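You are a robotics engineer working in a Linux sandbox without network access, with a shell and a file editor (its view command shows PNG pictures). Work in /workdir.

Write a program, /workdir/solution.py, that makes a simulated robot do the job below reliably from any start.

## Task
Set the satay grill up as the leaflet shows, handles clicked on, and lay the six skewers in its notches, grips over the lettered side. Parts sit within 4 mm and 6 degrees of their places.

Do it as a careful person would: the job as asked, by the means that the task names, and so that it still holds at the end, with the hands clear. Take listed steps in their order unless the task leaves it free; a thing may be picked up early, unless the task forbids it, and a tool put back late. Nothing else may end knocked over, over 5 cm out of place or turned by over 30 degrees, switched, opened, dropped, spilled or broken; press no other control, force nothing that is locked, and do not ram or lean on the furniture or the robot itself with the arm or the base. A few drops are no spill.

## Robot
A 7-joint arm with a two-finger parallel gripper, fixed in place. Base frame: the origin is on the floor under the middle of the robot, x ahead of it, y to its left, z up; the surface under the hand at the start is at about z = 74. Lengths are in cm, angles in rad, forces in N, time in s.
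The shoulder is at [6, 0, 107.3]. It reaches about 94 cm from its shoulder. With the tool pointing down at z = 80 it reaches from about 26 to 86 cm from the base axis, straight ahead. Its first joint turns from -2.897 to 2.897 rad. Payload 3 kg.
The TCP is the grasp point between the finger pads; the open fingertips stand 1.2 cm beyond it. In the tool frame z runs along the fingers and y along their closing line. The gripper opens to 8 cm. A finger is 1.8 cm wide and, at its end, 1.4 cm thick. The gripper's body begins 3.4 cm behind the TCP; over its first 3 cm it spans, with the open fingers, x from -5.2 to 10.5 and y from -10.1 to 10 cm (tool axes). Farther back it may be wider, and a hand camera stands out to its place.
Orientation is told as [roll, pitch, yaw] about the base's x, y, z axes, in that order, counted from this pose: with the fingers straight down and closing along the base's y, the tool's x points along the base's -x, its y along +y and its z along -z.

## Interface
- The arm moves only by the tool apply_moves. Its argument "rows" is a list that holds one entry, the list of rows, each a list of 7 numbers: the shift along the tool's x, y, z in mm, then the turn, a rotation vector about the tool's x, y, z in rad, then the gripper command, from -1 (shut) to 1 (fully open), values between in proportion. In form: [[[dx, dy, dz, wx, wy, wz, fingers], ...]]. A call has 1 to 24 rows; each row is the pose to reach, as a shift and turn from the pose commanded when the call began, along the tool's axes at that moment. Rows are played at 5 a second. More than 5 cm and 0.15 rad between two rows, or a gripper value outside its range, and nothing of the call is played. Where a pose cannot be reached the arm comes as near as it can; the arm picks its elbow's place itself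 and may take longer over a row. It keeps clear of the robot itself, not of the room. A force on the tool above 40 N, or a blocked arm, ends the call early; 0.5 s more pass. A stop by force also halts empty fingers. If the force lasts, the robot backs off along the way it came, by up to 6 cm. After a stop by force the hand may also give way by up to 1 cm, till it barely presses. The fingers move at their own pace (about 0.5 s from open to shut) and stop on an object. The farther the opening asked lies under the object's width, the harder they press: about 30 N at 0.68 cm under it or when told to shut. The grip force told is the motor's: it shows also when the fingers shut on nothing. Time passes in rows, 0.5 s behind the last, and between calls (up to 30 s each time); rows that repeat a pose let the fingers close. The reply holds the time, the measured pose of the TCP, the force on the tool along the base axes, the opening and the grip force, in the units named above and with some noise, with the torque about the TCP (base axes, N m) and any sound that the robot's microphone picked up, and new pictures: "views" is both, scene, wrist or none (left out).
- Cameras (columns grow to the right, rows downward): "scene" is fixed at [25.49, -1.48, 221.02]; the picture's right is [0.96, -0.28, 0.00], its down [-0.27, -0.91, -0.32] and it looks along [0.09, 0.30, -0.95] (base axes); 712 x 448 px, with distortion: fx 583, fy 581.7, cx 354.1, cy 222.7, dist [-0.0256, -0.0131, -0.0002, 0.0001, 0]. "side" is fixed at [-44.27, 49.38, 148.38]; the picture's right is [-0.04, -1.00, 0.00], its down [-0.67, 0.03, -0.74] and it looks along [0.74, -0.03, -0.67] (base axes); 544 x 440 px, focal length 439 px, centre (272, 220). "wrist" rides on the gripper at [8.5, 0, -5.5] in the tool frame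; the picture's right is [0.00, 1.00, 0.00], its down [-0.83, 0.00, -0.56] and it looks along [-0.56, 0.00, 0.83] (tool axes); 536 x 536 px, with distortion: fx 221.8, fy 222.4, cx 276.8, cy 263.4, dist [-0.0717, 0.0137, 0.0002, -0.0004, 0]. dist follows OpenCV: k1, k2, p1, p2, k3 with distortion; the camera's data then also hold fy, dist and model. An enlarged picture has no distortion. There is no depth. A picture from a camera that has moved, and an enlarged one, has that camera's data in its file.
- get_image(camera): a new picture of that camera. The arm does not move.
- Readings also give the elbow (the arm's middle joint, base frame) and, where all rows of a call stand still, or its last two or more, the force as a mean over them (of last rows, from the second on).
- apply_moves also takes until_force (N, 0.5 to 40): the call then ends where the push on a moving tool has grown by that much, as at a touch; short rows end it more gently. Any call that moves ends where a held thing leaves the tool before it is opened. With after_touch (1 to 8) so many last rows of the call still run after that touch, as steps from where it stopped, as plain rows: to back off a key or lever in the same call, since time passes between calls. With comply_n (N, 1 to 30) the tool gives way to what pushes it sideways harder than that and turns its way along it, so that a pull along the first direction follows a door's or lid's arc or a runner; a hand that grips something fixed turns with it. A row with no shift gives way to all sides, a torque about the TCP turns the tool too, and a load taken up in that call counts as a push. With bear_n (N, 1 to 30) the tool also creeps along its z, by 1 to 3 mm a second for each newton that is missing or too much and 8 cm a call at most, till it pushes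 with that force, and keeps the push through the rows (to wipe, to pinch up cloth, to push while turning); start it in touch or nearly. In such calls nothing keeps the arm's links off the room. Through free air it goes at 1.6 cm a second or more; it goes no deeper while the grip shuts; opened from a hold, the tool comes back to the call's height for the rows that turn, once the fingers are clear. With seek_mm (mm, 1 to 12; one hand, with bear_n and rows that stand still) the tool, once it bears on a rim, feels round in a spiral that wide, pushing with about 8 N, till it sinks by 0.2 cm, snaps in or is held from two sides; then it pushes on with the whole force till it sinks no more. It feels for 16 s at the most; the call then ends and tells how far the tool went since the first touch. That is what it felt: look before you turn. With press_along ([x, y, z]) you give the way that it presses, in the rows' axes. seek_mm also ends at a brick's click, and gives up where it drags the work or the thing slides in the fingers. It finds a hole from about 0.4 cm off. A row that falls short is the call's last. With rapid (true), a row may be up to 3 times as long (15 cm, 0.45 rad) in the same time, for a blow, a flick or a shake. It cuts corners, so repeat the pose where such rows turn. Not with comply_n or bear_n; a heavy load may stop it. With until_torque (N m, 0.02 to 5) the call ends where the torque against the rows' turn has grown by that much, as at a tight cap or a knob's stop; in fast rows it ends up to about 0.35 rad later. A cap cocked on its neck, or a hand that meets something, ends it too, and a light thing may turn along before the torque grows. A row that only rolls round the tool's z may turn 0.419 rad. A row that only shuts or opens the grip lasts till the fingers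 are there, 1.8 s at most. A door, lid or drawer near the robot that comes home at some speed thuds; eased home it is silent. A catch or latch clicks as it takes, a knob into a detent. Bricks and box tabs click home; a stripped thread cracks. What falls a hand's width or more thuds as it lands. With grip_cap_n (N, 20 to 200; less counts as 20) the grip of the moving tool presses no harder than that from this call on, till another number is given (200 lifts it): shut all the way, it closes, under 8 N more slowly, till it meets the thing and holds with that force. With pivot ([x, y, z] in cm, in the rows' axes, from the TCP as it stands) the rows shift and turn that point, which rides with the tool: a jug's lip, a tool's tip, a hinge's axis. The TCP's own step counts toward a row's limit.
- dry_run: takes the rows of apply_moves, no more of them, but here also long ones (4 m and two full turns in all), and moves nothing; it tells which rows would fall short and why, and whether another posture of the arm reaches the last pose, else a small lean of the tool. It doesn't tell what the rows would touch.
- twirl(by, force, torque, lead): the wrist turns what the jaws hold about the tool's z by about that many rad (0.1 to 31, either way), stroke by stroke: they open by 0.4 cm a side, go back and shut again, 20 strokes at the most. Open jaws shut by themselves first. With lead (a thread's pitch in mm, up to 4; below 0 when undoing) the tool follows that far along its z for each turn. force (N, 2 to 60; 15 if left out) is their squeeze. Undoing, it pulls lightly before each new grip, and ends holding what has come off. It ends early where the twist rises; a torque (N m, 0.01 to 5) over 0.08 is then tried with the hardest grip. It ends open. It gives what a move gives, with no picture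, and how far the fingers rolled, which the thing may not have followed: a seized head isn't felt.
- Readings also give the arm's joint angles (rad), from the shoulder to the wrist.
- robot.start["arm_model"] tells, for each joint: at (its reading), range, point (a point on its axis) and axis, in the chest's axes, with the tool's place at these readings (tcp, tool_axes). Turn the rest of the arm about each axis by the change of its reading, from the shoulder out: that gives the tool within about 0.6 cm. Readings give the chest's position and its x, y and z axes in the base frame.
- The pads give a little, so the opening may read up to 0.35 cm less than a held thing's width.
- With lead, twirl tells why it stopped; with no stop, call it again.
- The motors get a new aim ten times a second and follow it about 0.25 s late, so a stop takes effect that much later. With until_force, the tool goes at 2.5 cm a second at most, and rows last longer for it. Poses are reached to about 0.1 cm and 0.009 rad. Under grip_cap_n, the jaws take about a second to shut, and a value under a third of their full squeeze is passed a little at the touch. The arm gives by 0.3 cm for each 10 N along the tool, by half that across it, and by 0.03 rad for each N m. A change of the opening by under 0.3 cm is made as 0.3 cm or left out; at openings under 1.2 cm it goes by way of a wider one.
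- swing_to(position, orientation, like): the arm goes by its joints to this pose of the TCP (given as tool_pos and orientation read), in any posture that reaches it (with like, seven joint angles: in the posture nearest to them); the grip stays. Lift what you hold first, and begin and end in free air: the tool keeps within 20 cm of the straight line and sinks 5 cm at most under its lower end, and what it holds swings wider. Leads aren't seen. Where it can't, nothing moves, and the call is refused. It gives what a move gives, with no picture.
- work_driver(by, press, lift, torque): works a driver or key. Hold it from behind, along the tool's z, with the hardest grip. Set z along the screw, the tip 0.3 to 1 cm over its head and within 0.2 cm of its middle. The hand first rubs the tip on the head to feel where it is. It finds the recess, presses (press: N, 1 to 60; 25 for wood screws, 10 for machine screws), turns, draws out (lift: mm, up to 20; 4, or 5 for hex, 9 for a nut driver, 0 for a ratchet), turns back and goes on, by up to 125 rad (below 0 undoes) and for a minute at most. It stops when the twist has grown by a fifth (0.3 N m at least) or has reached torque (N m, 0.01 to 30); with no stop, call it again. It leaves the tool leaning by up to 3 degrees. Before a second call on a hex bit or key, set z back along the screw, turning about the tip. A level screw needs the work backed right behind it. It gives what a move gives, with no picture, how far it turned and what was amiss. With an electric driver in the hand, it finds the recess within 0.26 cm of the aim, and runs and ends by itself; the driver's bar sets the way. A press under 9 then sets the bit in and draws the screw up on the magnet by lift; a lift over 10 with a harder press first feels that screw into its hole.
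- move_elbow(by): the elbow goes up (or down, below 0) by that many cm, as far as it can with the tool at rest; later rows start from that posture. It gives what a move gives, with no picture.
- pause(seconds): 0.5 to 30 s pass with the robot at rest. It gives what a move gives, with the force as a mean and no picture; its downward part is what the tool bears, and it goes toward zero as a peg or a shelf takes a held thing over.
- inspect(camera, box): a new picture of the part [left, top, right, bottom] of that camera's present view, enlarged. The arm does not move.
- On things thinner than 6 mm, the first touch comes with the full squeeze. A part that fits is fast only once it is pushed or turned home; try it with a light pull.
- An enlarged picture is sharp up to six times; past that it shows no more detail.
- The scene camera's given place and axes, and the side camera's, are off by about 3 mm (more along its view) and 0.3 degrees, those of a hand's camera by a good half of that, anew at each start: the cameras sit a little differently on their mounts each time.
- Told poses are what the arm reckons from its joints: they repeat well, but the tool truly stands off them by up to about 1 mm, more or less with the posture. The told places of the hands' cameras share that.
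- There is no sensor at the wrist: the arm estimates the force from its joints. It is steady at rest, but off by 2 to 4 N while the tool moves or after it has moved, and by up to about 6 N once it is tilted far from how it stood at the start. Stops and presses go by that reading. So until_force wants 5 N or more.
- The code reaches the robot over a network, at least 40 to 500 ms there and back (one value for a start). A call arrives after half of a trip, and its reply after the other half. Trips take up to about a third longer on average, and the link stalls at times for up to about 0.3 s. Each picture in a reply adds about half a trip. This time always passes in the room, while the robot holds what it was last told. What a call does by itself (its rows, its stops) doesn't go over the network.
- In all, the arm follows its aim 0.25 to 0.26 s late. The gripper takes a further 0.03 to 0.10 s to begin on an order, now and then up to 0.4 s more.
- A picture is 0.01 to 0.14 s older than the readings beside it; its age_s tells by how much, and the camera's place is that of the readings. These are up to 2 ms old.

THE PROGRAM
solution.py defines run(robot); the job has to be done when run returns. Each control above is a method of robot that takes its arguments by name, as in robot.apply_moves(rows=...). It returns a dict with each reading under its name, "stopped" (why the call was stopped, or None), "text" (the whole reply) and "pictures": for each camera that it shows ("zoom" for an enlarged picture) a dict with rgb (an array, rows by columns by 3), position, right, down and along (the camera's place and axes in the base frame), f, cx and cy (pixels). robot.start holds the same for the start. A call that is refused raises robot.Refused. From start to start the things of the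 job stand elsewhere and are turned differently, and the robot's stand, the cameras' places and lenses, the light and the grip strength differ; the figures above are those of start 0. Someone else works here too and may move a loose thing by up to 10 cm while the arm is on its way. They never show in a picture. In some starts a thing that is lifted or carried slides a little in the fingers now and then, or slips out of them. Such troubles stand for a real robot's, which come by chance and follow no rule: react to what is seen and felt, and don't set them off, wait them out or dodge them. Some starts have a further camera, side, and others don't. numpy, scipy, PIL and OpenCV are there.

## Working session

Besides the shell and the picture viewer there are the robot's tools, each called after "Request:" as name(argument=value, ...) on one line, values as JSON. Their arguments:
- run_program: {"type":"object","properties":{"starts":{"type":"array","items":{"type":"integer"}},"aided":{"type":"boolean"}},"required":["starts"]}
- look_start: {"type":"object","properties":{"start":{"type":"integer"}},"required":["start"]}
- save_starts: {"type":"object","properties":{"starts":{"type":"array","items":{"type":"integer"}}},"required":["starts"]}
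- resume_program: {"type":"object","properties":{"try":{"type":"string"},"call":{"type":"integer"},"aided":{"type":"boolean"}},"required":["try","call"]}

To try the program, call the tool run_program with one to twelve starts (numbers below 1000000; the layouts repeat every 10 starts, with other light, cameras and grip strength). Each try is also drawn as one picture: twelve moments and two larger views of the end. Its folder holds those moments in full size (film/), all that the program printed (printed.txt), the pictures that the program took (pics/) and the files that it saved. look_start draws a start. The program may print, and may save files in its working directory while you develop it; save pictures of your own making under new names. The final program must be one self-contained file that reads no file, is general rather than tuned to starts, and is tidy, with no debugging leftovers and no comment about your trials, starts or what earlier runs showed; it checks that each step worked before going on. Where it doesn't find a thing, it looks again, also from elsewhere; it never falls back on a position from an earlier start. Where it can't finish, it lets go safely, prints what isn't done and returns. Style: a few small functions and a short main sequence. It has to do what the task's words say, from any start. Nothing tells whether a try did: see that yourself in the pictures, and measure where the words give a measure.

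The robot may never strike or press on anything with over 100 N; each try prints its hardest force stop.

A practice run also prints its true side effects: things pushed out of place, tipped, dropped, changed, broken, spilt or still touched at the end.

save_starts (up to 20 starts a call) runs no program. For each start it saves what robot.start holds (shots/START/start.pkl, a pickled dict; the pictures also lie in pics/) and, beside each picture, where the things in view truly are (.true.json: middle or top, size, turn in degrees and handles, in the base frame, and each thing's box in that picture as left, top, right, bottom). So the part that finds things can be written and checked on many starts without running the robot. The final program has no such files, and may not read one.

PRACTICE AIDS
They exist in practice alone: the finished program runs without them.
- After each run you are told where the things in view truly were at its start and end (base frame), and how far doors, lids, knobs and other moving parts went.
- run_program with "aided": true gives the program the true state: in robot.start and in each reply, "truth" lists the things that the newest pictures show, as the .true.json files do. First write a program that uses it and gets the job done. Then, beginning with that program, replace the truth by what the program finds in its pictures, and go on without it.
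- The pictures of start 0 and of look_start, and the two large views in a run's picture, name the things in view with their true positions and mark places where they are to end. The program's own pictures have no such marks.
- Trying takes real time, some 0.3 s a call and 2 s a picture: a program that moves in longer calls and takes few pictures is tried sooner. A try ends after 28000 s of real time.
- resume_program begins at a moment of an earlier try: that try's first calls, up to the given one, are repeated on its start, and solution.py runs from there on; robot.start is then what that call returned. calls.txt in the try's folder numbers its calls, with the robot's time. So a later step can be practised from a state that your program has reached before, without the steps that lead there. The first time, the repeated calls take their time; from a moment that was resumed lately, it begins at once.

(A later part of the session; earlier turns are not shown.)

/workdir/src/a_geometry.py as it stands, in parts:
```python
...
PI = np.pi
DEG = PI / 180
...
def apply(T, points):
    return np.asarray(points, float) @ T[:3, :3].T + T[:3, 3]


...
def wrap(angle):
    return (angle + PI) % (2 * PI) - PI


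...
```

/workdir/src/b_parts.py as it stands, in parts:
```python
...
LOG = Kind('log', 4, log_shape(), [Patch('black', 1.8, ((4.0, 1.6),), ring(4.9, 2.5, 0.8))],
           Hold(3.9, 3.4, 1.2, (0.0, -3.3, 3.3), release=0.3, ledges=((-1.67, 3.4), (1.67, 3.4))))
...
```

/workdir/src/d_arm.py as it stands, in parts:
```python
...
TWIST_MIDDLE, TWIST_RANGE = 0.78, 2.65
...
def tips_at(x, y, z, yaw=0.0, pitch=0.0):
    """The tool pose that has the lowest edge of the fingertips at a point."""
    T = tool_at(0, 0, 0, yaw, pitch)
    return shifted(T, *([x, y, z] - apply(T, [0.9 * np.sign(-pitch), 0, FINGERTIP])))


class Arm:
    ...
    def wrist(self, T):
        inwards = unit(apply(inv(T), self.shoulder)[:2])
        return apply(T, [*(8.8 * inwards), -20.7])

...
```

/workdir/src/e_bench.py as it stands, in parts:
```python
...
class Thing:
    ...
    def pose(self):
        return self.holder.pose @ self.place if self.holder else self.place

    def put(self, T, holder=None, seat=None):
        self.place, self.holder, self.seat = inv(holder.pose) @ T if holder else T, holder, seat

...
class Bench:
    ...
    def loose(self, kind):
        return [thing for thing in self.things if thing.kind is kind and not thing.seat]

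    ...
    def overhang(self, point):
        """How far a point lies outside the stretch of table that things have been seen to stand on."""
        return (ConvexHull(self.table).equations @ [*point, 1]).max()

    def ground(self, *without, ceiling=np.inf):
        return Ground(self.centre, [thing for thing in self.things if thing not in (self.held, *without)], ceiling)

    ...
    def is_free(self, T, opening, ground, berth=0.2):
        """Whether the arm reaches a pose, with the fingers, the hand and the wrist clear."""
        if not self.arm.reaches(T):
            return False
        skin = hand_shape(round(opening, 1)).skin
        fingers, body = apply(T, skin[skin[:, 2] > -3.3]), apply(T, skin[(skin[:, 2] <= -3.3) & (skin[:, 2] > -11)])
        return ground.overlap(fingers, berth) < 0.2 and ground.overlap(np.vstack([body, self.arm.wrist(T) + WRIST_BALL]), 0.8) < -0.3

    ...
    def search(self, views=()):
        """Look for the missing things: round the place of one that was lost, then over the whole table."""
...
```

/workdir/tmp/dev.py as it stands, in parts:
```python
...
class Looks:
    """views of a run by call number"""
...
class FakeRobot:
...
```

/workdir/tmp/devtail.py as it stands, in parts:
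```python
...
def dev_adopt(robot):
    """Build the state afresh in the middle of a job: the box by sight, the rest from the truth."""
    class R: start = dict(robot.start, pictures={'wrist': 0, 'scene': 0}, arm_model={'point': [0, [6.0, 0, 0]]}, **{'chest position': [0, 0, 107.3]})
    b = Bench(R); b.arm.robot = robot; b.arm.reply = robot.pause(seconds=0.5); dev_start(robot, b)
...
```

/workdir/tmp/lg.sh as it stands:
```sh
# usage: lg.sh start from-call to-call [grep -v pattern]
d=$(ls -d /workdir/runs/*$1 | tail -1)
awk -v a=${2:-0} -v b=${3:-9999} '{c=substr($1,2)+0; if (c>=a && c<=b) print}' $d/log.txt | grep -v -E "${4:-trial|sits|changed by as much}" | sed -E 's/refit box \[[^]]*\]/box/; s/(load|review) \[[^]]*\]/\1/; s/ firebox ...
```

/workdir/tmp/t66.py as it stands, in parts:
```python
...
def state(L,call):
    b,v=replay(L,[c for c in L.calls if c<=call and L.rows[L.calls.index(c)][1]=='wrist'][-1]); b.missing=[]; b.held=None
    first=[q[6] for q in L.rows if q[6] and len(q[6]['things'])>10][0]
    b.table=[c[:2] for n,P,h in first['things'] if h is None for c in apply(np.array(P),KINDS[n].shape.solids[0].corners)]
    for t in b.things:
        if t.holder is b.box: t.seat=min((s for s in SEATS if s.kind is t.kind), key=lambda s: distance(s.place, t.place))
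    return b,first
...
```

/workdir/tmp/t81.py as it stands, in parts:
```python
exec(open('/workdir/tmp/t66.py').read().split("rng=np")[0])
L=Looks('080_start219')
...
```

```bash
cd /workdir; for s in 220 221 222 223 224 225 226 227 228 229; do grep -h END runs/091_start$s/log.txt | cut -c1-150; done; grep -E "PLAN log|TROUBLE|locate.* log|RUMM" runs/091_start226/log.txt | cut -c1-150 | sed -n 1,26p; echo;  grep -E "PLAN log|TROUBLE|locate.* log|RUMM" runs/091_start223/log.txt | cut -c1-150 | sed -n 1,50p
```

```text
[487 712s] END worst 0.20
[509 802s] END worst 0.30 vege-7 [0.1 0.3 0.] a-1 t0; shri-11 [0.1 0.2 0.] a-1 t0
[534 730s] END worst 0.26 log4 [-0.1 -0.1 0.] a-0 t60; rail0 [0.3 0. 0.] a0 t0; shri-11 [0.2 0.2 0.] a0 t0
[521 726s] END worst 0.24
[506 881s] END worst 0.25 log-4 [0. -0.1 0.] a0 t60
[511 712s] END worst 0.24
[211 326s] END worst 43.02 log4 [5.4 -0.2 0.] a-1 t0; rail0 [-3.9 -7.3 -7.7] a-5 t0; rail0 [-3.9 -19.9 -7.7] a-5 t0; vege-7 [24.2 14.6 -10.3] a-74 t0;
[470 753s] END worst 0.22
[501 727s] END worst 0.22
[491 740s] END worst 0.24
[97 160s] PLAN log [3.48 71.01 74.01 59.32 -0.06 0.05] grip [-3.3 0. 2.4 0. 0. 0.] 5.500 None
[100 166s] locate [3.52 70.96 74. 59.26 -0.03 0.06] s=0.89 n=179 err=[0.1 0. 0. 0.3] log
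[102 167s] locate [3.55 70.93 74.06 59.12 0.03 0.] s=0.78 n=179 err=[0.1 0. 0.1 0.1] log
[123 192s] PLAN log [16.12 75.31 74.08 169.04 0.15 0.03] grip [0. 0. 2.4 0. 0. 0.] 5.500 None
[126 198s] locate [16.23 75.33 74.07 168.64 0.16 0.05] s=0.85 n=179 err=[0. 0. 0.1 -0.4] log
[128 199s] locate [16.19 75.32 74.07 168.61 0.19 0.06] s=0.89 n=179 err=[0. 0. 0.1 -0.4] log
[133 206s] TROUBLE the arm was stopped on its way (stopped in row 4: the held thing left the tool; the commanded pose is now the measured one)
[141 223s] PLAN log [20.03 73.64 74.03 161.02 -0.02 0.02] grip [0. 0. 2.4 0. 0. 0.] 5.500 None
[144 228s] locate [20.02 73.52 74.03 160.96 -0.01 0.04] s=0.86 n=179 err=[-0.1 0. 0. 0.] log
[146 229s] locate [20.01 73.53 74.03 160.98 -0.01 0.06] s=0.87 n=179 err=[-0.1 0. 0. 0.] log
[165 254s] PLAN log [37.58 74.65 74.05 145.87 -0.02 -0.12] grip [-0.4 -0.4 4.79 45. 15. 0.] 0.000 [-3.6 -1.75]
[168 260s] locate [37.52 74.49 74.05 146.32 0. -0.01] s=0.78 n=158 err=[-0.1 0. 0. 0.3] log
[170 262s] locate [40.8 79.89 74.06 151.37 0.01 0.02] s=0.81 n=158 err=[-0.2 -1.2 0.1 -0.6] log
[170 262s] PLAN log [25.17 84.11 74.08 47.69 0.14 -0.06] grip [-2.82 0.28 4.79 -150. 15. 0.] 0.000 [-2.66 -6.48]
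[173 266s] locate [25.17 83.97 74.07 47.37 0.11 -0.05] s=0.90 n=158 err=[0. -0.1 0.1 -0.6] log
[175 267s] locate [25.16 83.9 74.06 47.37 0.06 -0.03] s=0.98 n=146 err=[0. 0. 0.1 -0.6] log
[180 278s] PLAN log [22.49 77.41 74.06 47.37 0.06 -0.03] grip [-3.3 0. 2.4 0. 0. 0.] 5.500 None
[183 286s] locate [22.52 77.54 74.06 47.52 0.09 -0.03] s=0.89 n=179 err=[0. 0. 0.1 -0.5] log
[185 288s] locate [22.62 77.56 74.06 47.48 0.09 -0.03] s=0.90 n=179 err=[-0.1 0. 0.1 -0.5] log
[206 312s] PLAN log [40.8 79.89 74.06 151.37 0.01 0.02] grip [-0.01 -0.05 4.9 75. 35. 0.] 0.000 [-4.79 -8.78]
[210 320s] locate [42.72 83.09 74.06 152.48 0. 0.01] s=0.92 n=158 err=[0. 0.1 0.1 -0.5] log
[210 320s] TROUBLE no log can be reached
[210 320s] TROUBLE no log can be reached
[210 320s] TROUBLE no log can be reached
[210 320s] TROUBLE no log can be reached
[210 320s] TROUBLE no log can be reached

[103 166s] PLAN log [44.36 60.39 73.99 127.29 -0.02 0.03] grip [0. 0. 2.4 0. 0. 0.] 5.500 None
[106 172s] locate [44.51 60.58 73.99 127.5 0. 0.04] s=0.88 n=179 err=[-0.1 0. 0. 0.5] log
[108 173s] locate [44.5 60.61 74. 127.43 0.02 0.06] s=0.84 n=179 err=[-0.1 0.1 0. 0.4] log
[130 203s] PLAN log [71.45 32.02 73.99 166.84 -0.14 0.03] grip [-3.3 0. 2.4 0. 0. 0.] 5.500 None
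[134 211s] locate [71.32 31.99 73.98 167.17 -0.08 0.03] s=0.85 n=179 err=[0.1 0. 0. 0.2] log
[136 212s] locate [71.26 32.01 73.98 167.24 -0.02 0.04] s=0.92 n=179 err=[0.1 0. 0. 0.2] log
[155 238s] PLAN log [56.21 57.78 73.98 94.93 0.11 -0.07] grip [-3.3 0. 2.4 0. 0. 0.] 5.500 None
[158 243s] locate [56.33 57.88 73.98 95.07 0.16 -0.06] s=0.83 n=179 err=[0. 0. 0. 0.1] log
[160 244s] locate [58.1 66.11 74.03 97.18 0.01 0.03] s=0.45 n=129 err=[-3.7 -0.1 0. 1.2] log
[160 244s] TROUBLE the log is not where it was
[167 259s] PLAN log [58.69 62.54 73.97 95.8 0.02 -0.03] grip [0. -0.56 4.79 90. 15. 0.] 0.000 [-2.99 0.22]
[170 268s] locate [58.55 62.43 74.02 95.7 -0.01 -0.03] s=0.81 n=115 err=[0. 0. 0. -0.3] log
[172 270s] locate [58.49 62.41 74.02 95.85 -0.01 -0.02] s=0.69 n=103 err=[0. -0.1 0. -0.1] log
[177 279s] PLAN log [55.39 62.59 74.02 95.85 -0.01 -0.02] grip [-3.3 0. 2.4 0. 0. 0.] 5.500 None
[179 282s] locate [58.68 64.31 74.03 96.14 0. 0.02] s=0.52 n=166 err=[-1.7 0. 0. 0.1] log
[179 282s] PLAN log [58.68 64.31 74.03 96.14 0. 0.02] grip [0.28 -0.48 4.79 120. 15. 0.] 0.000 [-3.23 -2.36]
[181 287s] locate [58.84 62.59 74.02 95.49 -0.02 -0.02] s=0.91 n=129 err=[0. -0.1 0. -0.5] log
[181 287s] PLAN log [58.84 62.59 74.02 95.49 -0.02 -0.02] grip [0. -0.56 4.79 90. 15. 0.] 0.000 [-3.99 0.31]
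[183 290s] locate [58.88 62.6 74.02 95.61 -0.01 -0.04] s=0.80 n=115 err=[0. 0. 0. -0.4] log
[185 291s] locate [58.75 62.59 74.02 95.71 -0.01 -0.03] s=0.72 n=104 err=[0. -0.2 0. -0.3] log
[190 301s] PLAN log [54.72 62.93 74.02 95.71 -0.01 -0.03] grip [-3.3 0. 2.4 0. 0. 0.] 5.500 None
[192 305s] locate [58.82 62.64 74.02 95.79 0.07 0.04] s=0.85 n=154 err=[0.1 0. 0. -0.2] log
[192 305s] PLAN log [58.82 62.64 74.02 95.79 0.07 0.04] grip [0. -0.56 4.79 90. 15. 0.] 0.000 [-3.6 -1.74]
[194 309s] locate [58.8 62.71 74.02 95.41 -0.01 -0.03] s=0.81 n=115 err=[0. 0. 0. -0.6] log
[196 310s] locate [58.76 62.69 74.01 95.65 -0.01 -0.02] s=0.71 n=106 err=[0. 0. 0. -0.4] log
[201 320s] TROUBLE no log could be brought within grasp
[201 320s] PLAN log [55.22 60.86 74.01 95.65 -0.01 -0.02] grip [-3.3 0. 2.4 0. 0. 0.] 5.500 None
[203 324s] locate [55.63 60.95 74.01 84.95 0.04 -0.01] s=0.95 n=179 err=[0. 0. 0. -0.1] log
[205 326s] locate [55.58 61.02 74.01 84.85 0.07 -0.01] s=0.88 n=179 err=[-0.1 0. 0. -0.1] log
[229 352s] PLAN log [66.65 57.61 73.97 164.46 0.19 -0.04] grip [2.76 -0.14 4.79 15. 15. 0.] 0.000 [-4.12 -2.83]
[232 360s] locate [66.65 57.72 73.96 164.69 0.21 -0.02] s=0.87 n=158 err=[0.1 0. 0. 0.7] log
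[234 361s] locate [66.64 57.74 73.97 164.57 0.2 0.] s=0.88 n=158 err=[0.1 0. 0. 0.6] log
[239 371s] PLAN log [62.54 54.89 73.97 164.57 0.2 0.] grip [3.3 0. 2.4 0. 0. 0.] 5.500 None
[242 373s] locate [62.74 55.16 73.97 167.07 0.2 0.04] s=0.90 n=158 err=[0.1 0. 0. 0.1] log
[244 375s] locate [62.69 55.15 73.98 166.93 0.18 0.07] s=0.87 n=158 err=[0.1 0. 0. -0.1] log
```

```bash
cd /workdir; W=230 sh tmp/lg.sh 091_start223 173 201 'trial|sits|locate' | head -30; cat > tmp/t85.py <<'E'
import glob,re,numpy as np
# outcome of log slides: angle between shift and the log's axis against the share of the shift that was achieved
R=[]
for f in sorted(glob.glob('runs/0[4-9]*_start*/log.txt')):
    L=open(f).read().splitlines()
    for i,l in enumerate(L):
        m=re.search(r'PLAN (log|handle) \[([^\]]*)\] grip \[([^\]]*)\] 0.000 \[([^\]]*)\]',l)
        if not m: continue
        P=np.array(m.group(2).split(),float); G=np.array(m.group(3).split(),float); S=np.array(m.group(4).split(),float)
        if P[2]>75: continue
        nxt=[j for j in range(i+1,len(L)) if ' PLAN ' in L[j] or 'TROUBLE' in L[j]][:1]
        if not nxt or 'PLAN '+m.group(1) not in L[nxt[0]]: continue
        if not any('changed by' in x for x in L[i:nxt[0]]): continue
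        loc=[x for x in L[nxt[0]:nxt[0]+14] if ' locate ' in x][:1]
        if not loc: continue
        Q=np.array(re.search(r'locate \[([^\]]*)\]',loc[0]).group(1).split(),float)
        if np.linalg.norm(Q[:2]-P[:2])>np.linalg.norm(S)+3: continue
        ang=abs((np.degrees(np.arctan2(S[1],S[0]))-P[3]+90)%180-90)
        R.append((m.group(1),ang,(Q[:2]-P[:2])@S/(S@S),G[4],sum('changed by' in x or 'passed its' in x for x in L[i:nxt[0]]),f[5:18]))
for k in ('log','handle'):
  for lo,hi in ((0,25),(25,45),(45,65),(65,80),(80,91)):
    r=[x for x in R if x[0]==k and lo<=x[1]<hi]
    if r: print(k,lo,hi,len(r),'fail',sum(x[2]<0.6 for x in r),'stopped',sum(x[4]>1 for x in r),np.percentile([x[2] for x in r],[10,50]).round(2))
E
python tmp/t85.py
```

```text
[174] reply stopped in row 18: the force on the tool changed by as much as was asked; the commanded pose now lies on the row's line, as far along as the tool got at [59.01 62.54 78.79 5.94 -15.13 -179.89] off [0.18 -0.08 -0.76 0. 
[177] PLAN log [55.39 62.59 74.02 95.85 -0.01 -0.02] grip [-3.3 0. 2.4 0. 0. 0.] 5.500 None
[179] PLAN log [58.68 64.31 74.03 96.14 0. 0.02] grip [0.28 -0.48 4.79 120. 15. 0.] 0.000 [-3.23 -2.36]
[181] PLAN log [58.84 62.59 74.02 95.49 -0.02 -0.02] grip [0. -0.56 4.79 90. 15. 0.] 0.000 [-3.99 0.31]
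[187] reply stopped in row 18: the force on the tool changed by as much as was asked; the commanded pose now lies on the row's line, as far along as the tool got at [59.37 62.65 78.77 5.42 -14.9 -179.77] off [0.26 0. -0.72 0. -0. 
[190] PLAN log [54.72 62.93 74.02 95.71 -0.01 -0.03] grip [-3.3 0. 2.4 0. 0. 0.] 5.500 None
[192] PLAN log [58.82 62.64 74.02 95.79 0.07 0.04] grip [0. -0.56 4.79 90. 15. 0.] 0.000 [-3.6 -1.74]
[198] reply stopped in row 18: the force on the tool changed by as much as was asked; the commanded pose now lies on the row's line, as far along as the tool got at [59.32 62.82 78.79 5.76 -15.13 -179.83] off [0.22 -0.08 -0.75 0. 
[201] TROUBLE no log could be brought within grasp
[201] PLAN log [55.22 60.86 74.01 95.65 -0.01 -0.02] grip [-3.3 0. 2.4 0. 0. 0.] 5.500 None
log 0 25 24 fail 0 stopped 0 [0.97 0.98]
log 25 45 35 fail 0 stopped 0 [0.92 0.99]
log 45 65 34 fail 0 stopped 0 [0.89 0.98]
log 65 80 33 fail 4 stopped 0 [0.22 0.95]
log 80 91 39 fail 7 stopped 0 [0.14 0.79]
handle 0 25 2 fail 1 stopped 0 [-0.86 -0.03]
handle 25 45 10 fail 0 stopped 0 [0.92 0.96]
handle 45 65 10 fail 0 stopped 0 [0.98 0.99]
```

```bash
cd /workdir; cat > tmp/t86.py <<'E'
exec(open('/workdir/tmp/t66.py').read().split("rng=np")[0])
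L=Looks('091_start226'); b,first=state(L,210)
log=b.loose(LOG)[0]; log.put(pose(42.72,83.09,74.06,152.48*DEG)); g=b.ground(log); arm=b.arm
print(arm.shoulder, b.overhang(log.pose[:2,3]))
out=[]
for pitch in (35,45,50,55,60):
  for x in (0,-3.3,3.3):
    for y in (0,-0.6,0.6):
      for yaw in np.arange(48)*PI/24:
        T=log.pose@tips_at(x,y,3.4,yaw,pitch*DEG)
        xx,yy,_=apply(inv(T),arm.shoulder)
        if abs(wrap(np.arctan2(yy,xx)-TWIST_MIDDLE))>TWIST_RANGE: continue
        out.append((norm(arm.wrist(T)-arm.shoulder),pitch,x,y,round(yaw/DEG)))
out.sort(); arm.reaches=lambda T: True
k=0
for o in out:
    if b.is_free(log.pose@tips_at(o[2],o[3],3.4,o[4]*DEG,o[1]*DEG),0,g): print(np.round(o,2)); k+=1
    if k>8: break
print(FakeRobot.start['arm_model']['range'],FakeRobot.start['arm_model']['point'])
E
python tmp/t86.py
```

```text
[  5.99   0.01 107.29] -2.8016788395506325
[71.69 60.    0.    0.6  68.  ]
[71.69 55.    0.    0.6  75.  ]
[71.82 60.   -3.3   0.6  60.  ]
[71.86 60.    3.3   0.6  75.  ]
[71.88 55.    0.    0.6  68.  ]
[71.95 55.    3.3   0.6  82.  ]
[71.98 60.    3.3   0.6  82.  ]
[71.98 55.    3.3   0.6  75.  ]
[72.04 60.    3.3   0.6  68.  ]
[[-2.86234, 2.86234], [-1.72788, 1.72788], [-2.86234, 2.86234], [0.10472, 3.03687], [-2.86234, 2.86234], [-0.57596, 3.12414], [-3.64774, 2.07694]] [[6.0, 0.0, 0.0], [6.0, 0.0, 0.0], [3.68, -2.72, 31.4], [8.91, 3.59, 32.33], [33.34, 33.11, 23.68], [33.34, 33.11, 23.68], [38.96, 39.89, 12.99]]
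```

```bash
cd /workdir; cp -r src old/src_v11; ls old; wc -l src/*.py; cat src/f_plans.py
```

```text
final_v1.py
final_v2.py
src_v1
src_v10
src_v11
src_v2
src_v3
src_v4
src_v5
src_v6
src_v7
src_v8
src_v9
  177 src/a_geometry.py
  206 src/b_parts.py
  270 src/c_seeing.py
  120 src/d_arm.py
  431 src/e_bench.py
  140 src/f_plans.py
  409 src/g_job.py
 1753 total


# ---------------------------------------------------------------- planning

@dataclass
class Plan:
    """Where the tool meets a thing, in the thing's frame; then it is to be put at `goal`, or slid by `shift` and `turn`."""
    thing: Thing
    grip: np.ndarray
    opening: float
    goal: np.ndarray = None
    shift: np.ndarray = None
    turn: float = 0.0

    @property
    def tool(self):
        return self.thing.pose @ self.grip


def grips(kind):
    """The tool's poses for pinching a part, in the part's frame, the best first."""
    hold = kind.hold
    return [tool_at(x, 0, hold.tips + FINGERTIP * np.cos(pitch) + 0.9 * abs(np.sin(pitch)), yaw, pitch)
            for pitch in hold.pitches for x in hold.along for yaw in hold.yaws]


def presses(hold, spots=()):
    """The tool's poses for pressing on a part at these places (x, z) or at any, in the part's frame, the best first."""
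    spots = spots or [*((x, hold.top) for x in hold.along), *hold.ledges]
    return [tips_at(x, 0, z, yaw, pitch * DEG)
            for pitch in (0, 15, -15, 25, 35, 45) for x, z in spots for yaw in np.arange(24) * PI / 12]


def ways_in(bench, holder, seats):
    """The pairs of grip and goal (in the holder's frame) with which the hand can fill one of the seats."""
    ways = []
    for seat in seats:
        kind, opening = seat.kind, seat.kind.hold.width + seat.kind.hold.release
        ground = bench.ground(*(thing for thing in bench.things if thing.kind is kind))
        goals = [seat.place @ pose(yaw=yaw) for yaw in np.arange(0, 2 * PI, kind.period)]
        ways += [(grip, goal) for grip in grips(kind) for goal in goals
                 if bench.is_free(shifted(holder.pose @ goal @ grip, z=seat.drop), opening, ground, 0)]
    if not ways:
        raise Trouble('the place for the next part is out of reach')
    return ways


def plan_grasp(bench, thing, ways, ground, shift=(0, 0), rooms=(1.6, 0.8, 0.35)):
    """The best grasp of a thing as it would lie after a shift, away from where the hand has bumped; None if there is none."""
    for room, (grip, goal) in itertools.product(rooms, ways):
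        T, opening = shifted(thing.pose @ grip, *shift), thing.kind.hold.width + room
        if all(distance(T, bump) > 1.8 for bump in bench.bumps) and bench.is_free(T, opening, ground, 0.2 * (room > 0.5)):
            return Plan(thing, grip, opening, goal)
    return None


def slides(bench, parts, ways, ground, obstacles, berth):
    """Free shifts along the table after which the parts can be grasped with room to spare, the shortest first."""
    skin = np.vstack([apply(thing.pose, thing.kind.shape.skin) for thing in {*parts, parts[0].holder or parts[0]}])
    middle = skin.mean(axis=0)[:2]
    skin = skin[obstacles.height(skin, 0.2) < skin[:, 2] + 1]
    step, overhang = max(obstacles.overlap(skin, 0.2) + 0.1, 0.4), max(bench.overhang(middle) + 0.5, -2)
    found = []
    for bearing in heading(parts[0].pose) + np.arange(36) * PI / 18:
        graspable = 0
        for length in range(1, 35):
            shift = length * np.array([np.cos(bearing), np.sin(bearing)])
            if obstacles.overlap(skin + [*shift, 0], berth) > step or bench.overhang(middle + shift) > overhang:
                break
            graspable = graspable + 1 if all(plan_grasp(bench, part, ways, ground, shift, [1.6]) for part in parts) else 0
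            if graspable == 3:
                found.append(shift)
                break
    return sorted(found, key=norm)


def plan_slide(bench, thing, shifts, ground, spots=()):
    """The first of the shifts that the hand can follow: the stand is held by an end block, the rest pressed on top."""
    opening, holds = (STAND.hold.width + 1.6, grips(STAND)) if thing.kind is STAND else (0.0, presses(thing.kind.hold, spots))
    holds = [grip for grip in holds if bench.is_free(thing.pose @ grip, opening, ground)]
    for shift, grip in itertools.product(shifts, holds):
        shares = np.linspace(1, 0, int(norm(shift)) + 2)
        if all(bench.is_free(shifted(thing.pose @ grip, *share * shift), opening, ground) for share in shares):
            return Plan(thing, grip, opening, shift=shift)
    return None


def plan_clearing(bench, parts, ways):
    """A slide that brings one of the parts within grasp; if need be it pushes small things aside, or brushes along the rest."""
    pushable = [thing for thing in bench.things if thing.kind.hold and thing.kind is not STAND and not thing.holder]
    for (pushed, berth), part in itertools.product((([], 0.2), (pushable, 0.2), (pushable, -0.4)), parts):
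        if berth < 0 and bench.over_box(part):
            continue
        mover = part.holder or part
        cargo = [other for other in parts if (other.holder or other) is mover]
        ground, obstacles = bench.ground(mover, *cargo), bench.ground(mover, *cargo, *pushed, ceiling=5.5)
        if plan := plan_slide(bench, mover, slides(bench, cargo, ways, ground, obstacles, berth), ground):
            return plan
    return None


def plan_fetch(bench, kind, ways):
    """A grasp of a part in one of these ways; failing that, a slide that brings one within grasp."""
    parts = sorted(bench.loose(kind), key=lambda part: (not part.was_lost, bench.arm.polar(pose(*part.grip_point))[1]))
    parts = [part for part in parts if bench.over_box(part)] or parts
    for part in parts:
        if plan := plan_grasp(bench, part, ways, bench.ground(part)):
            return plan
    if plan := plan_clearing(bench, parts, ways):
        return plan
    bench.bumps.clear()
    for part in parts:
        if part.was_lost and not part.holder:
            bench.forget(part)
    raise Trouble(f'no {kind.name} can be reached' if parts else f'no {kind.name} was found')


def way_out(bench, part):
    """The lengthwise shift that frees a part which lies partly under the firebox; zero for any other."""
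    skin, cover = apply(part.pose, part.kind.shape.skin), Ground(bench.centre, [bench.box])
    if skin[:, 2].min() < bench.centre[2] + FLOOR and cover.overlap(skin, 0.7) > 3:
        for shift in np.outer(sorted(range(-16, 17), key=abs), level(part.pose)[:3, 0]):
            if cover.overlap(skin + shift, 1.5) < 3:
                return shift[:2]
    return np.zeros(2)


def clear_spot(bench):
    """The nearest pose on the table for the held part that is within easy reach and has room all round, else the one it had."""
    arm, ground, grip = bench.arm, bench.ground(), bench.grip
    bearings = arm.polar(bench.box.pose)[0] + np.arange(-1.3, 1.3, 0.04)
    tools = [arm.from_polar(bearing, radius, bench.centre[2] + grip[2, 3], twist)
             for bearing in bearings for radius in range(36, 72, 2) for twist in (0, PI / 2)]
    tools = sorted((T for T in tools if bench.overhang(T[:2, 3]) < -5), key=lambda T: distance(T, arm.tool))
    tools = [T for T in tools if ground.overlap(apply(T @ inv(grip), bench.held.kind.shape.skin), 1.0) < 0.4]
    for room, T in itertools.product((8, 6, 5), tools):
        if ground.height(T[:3, 3], room) < bench.centre[2] + 0.1 and all(
                bench.is_free(T @ offset, 6, ground) for offset in (pose(0, -room), pose(0, room), pose(yaw=PI))):
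            return T @ inv(grip)
    return bench.taken_from[0]
```

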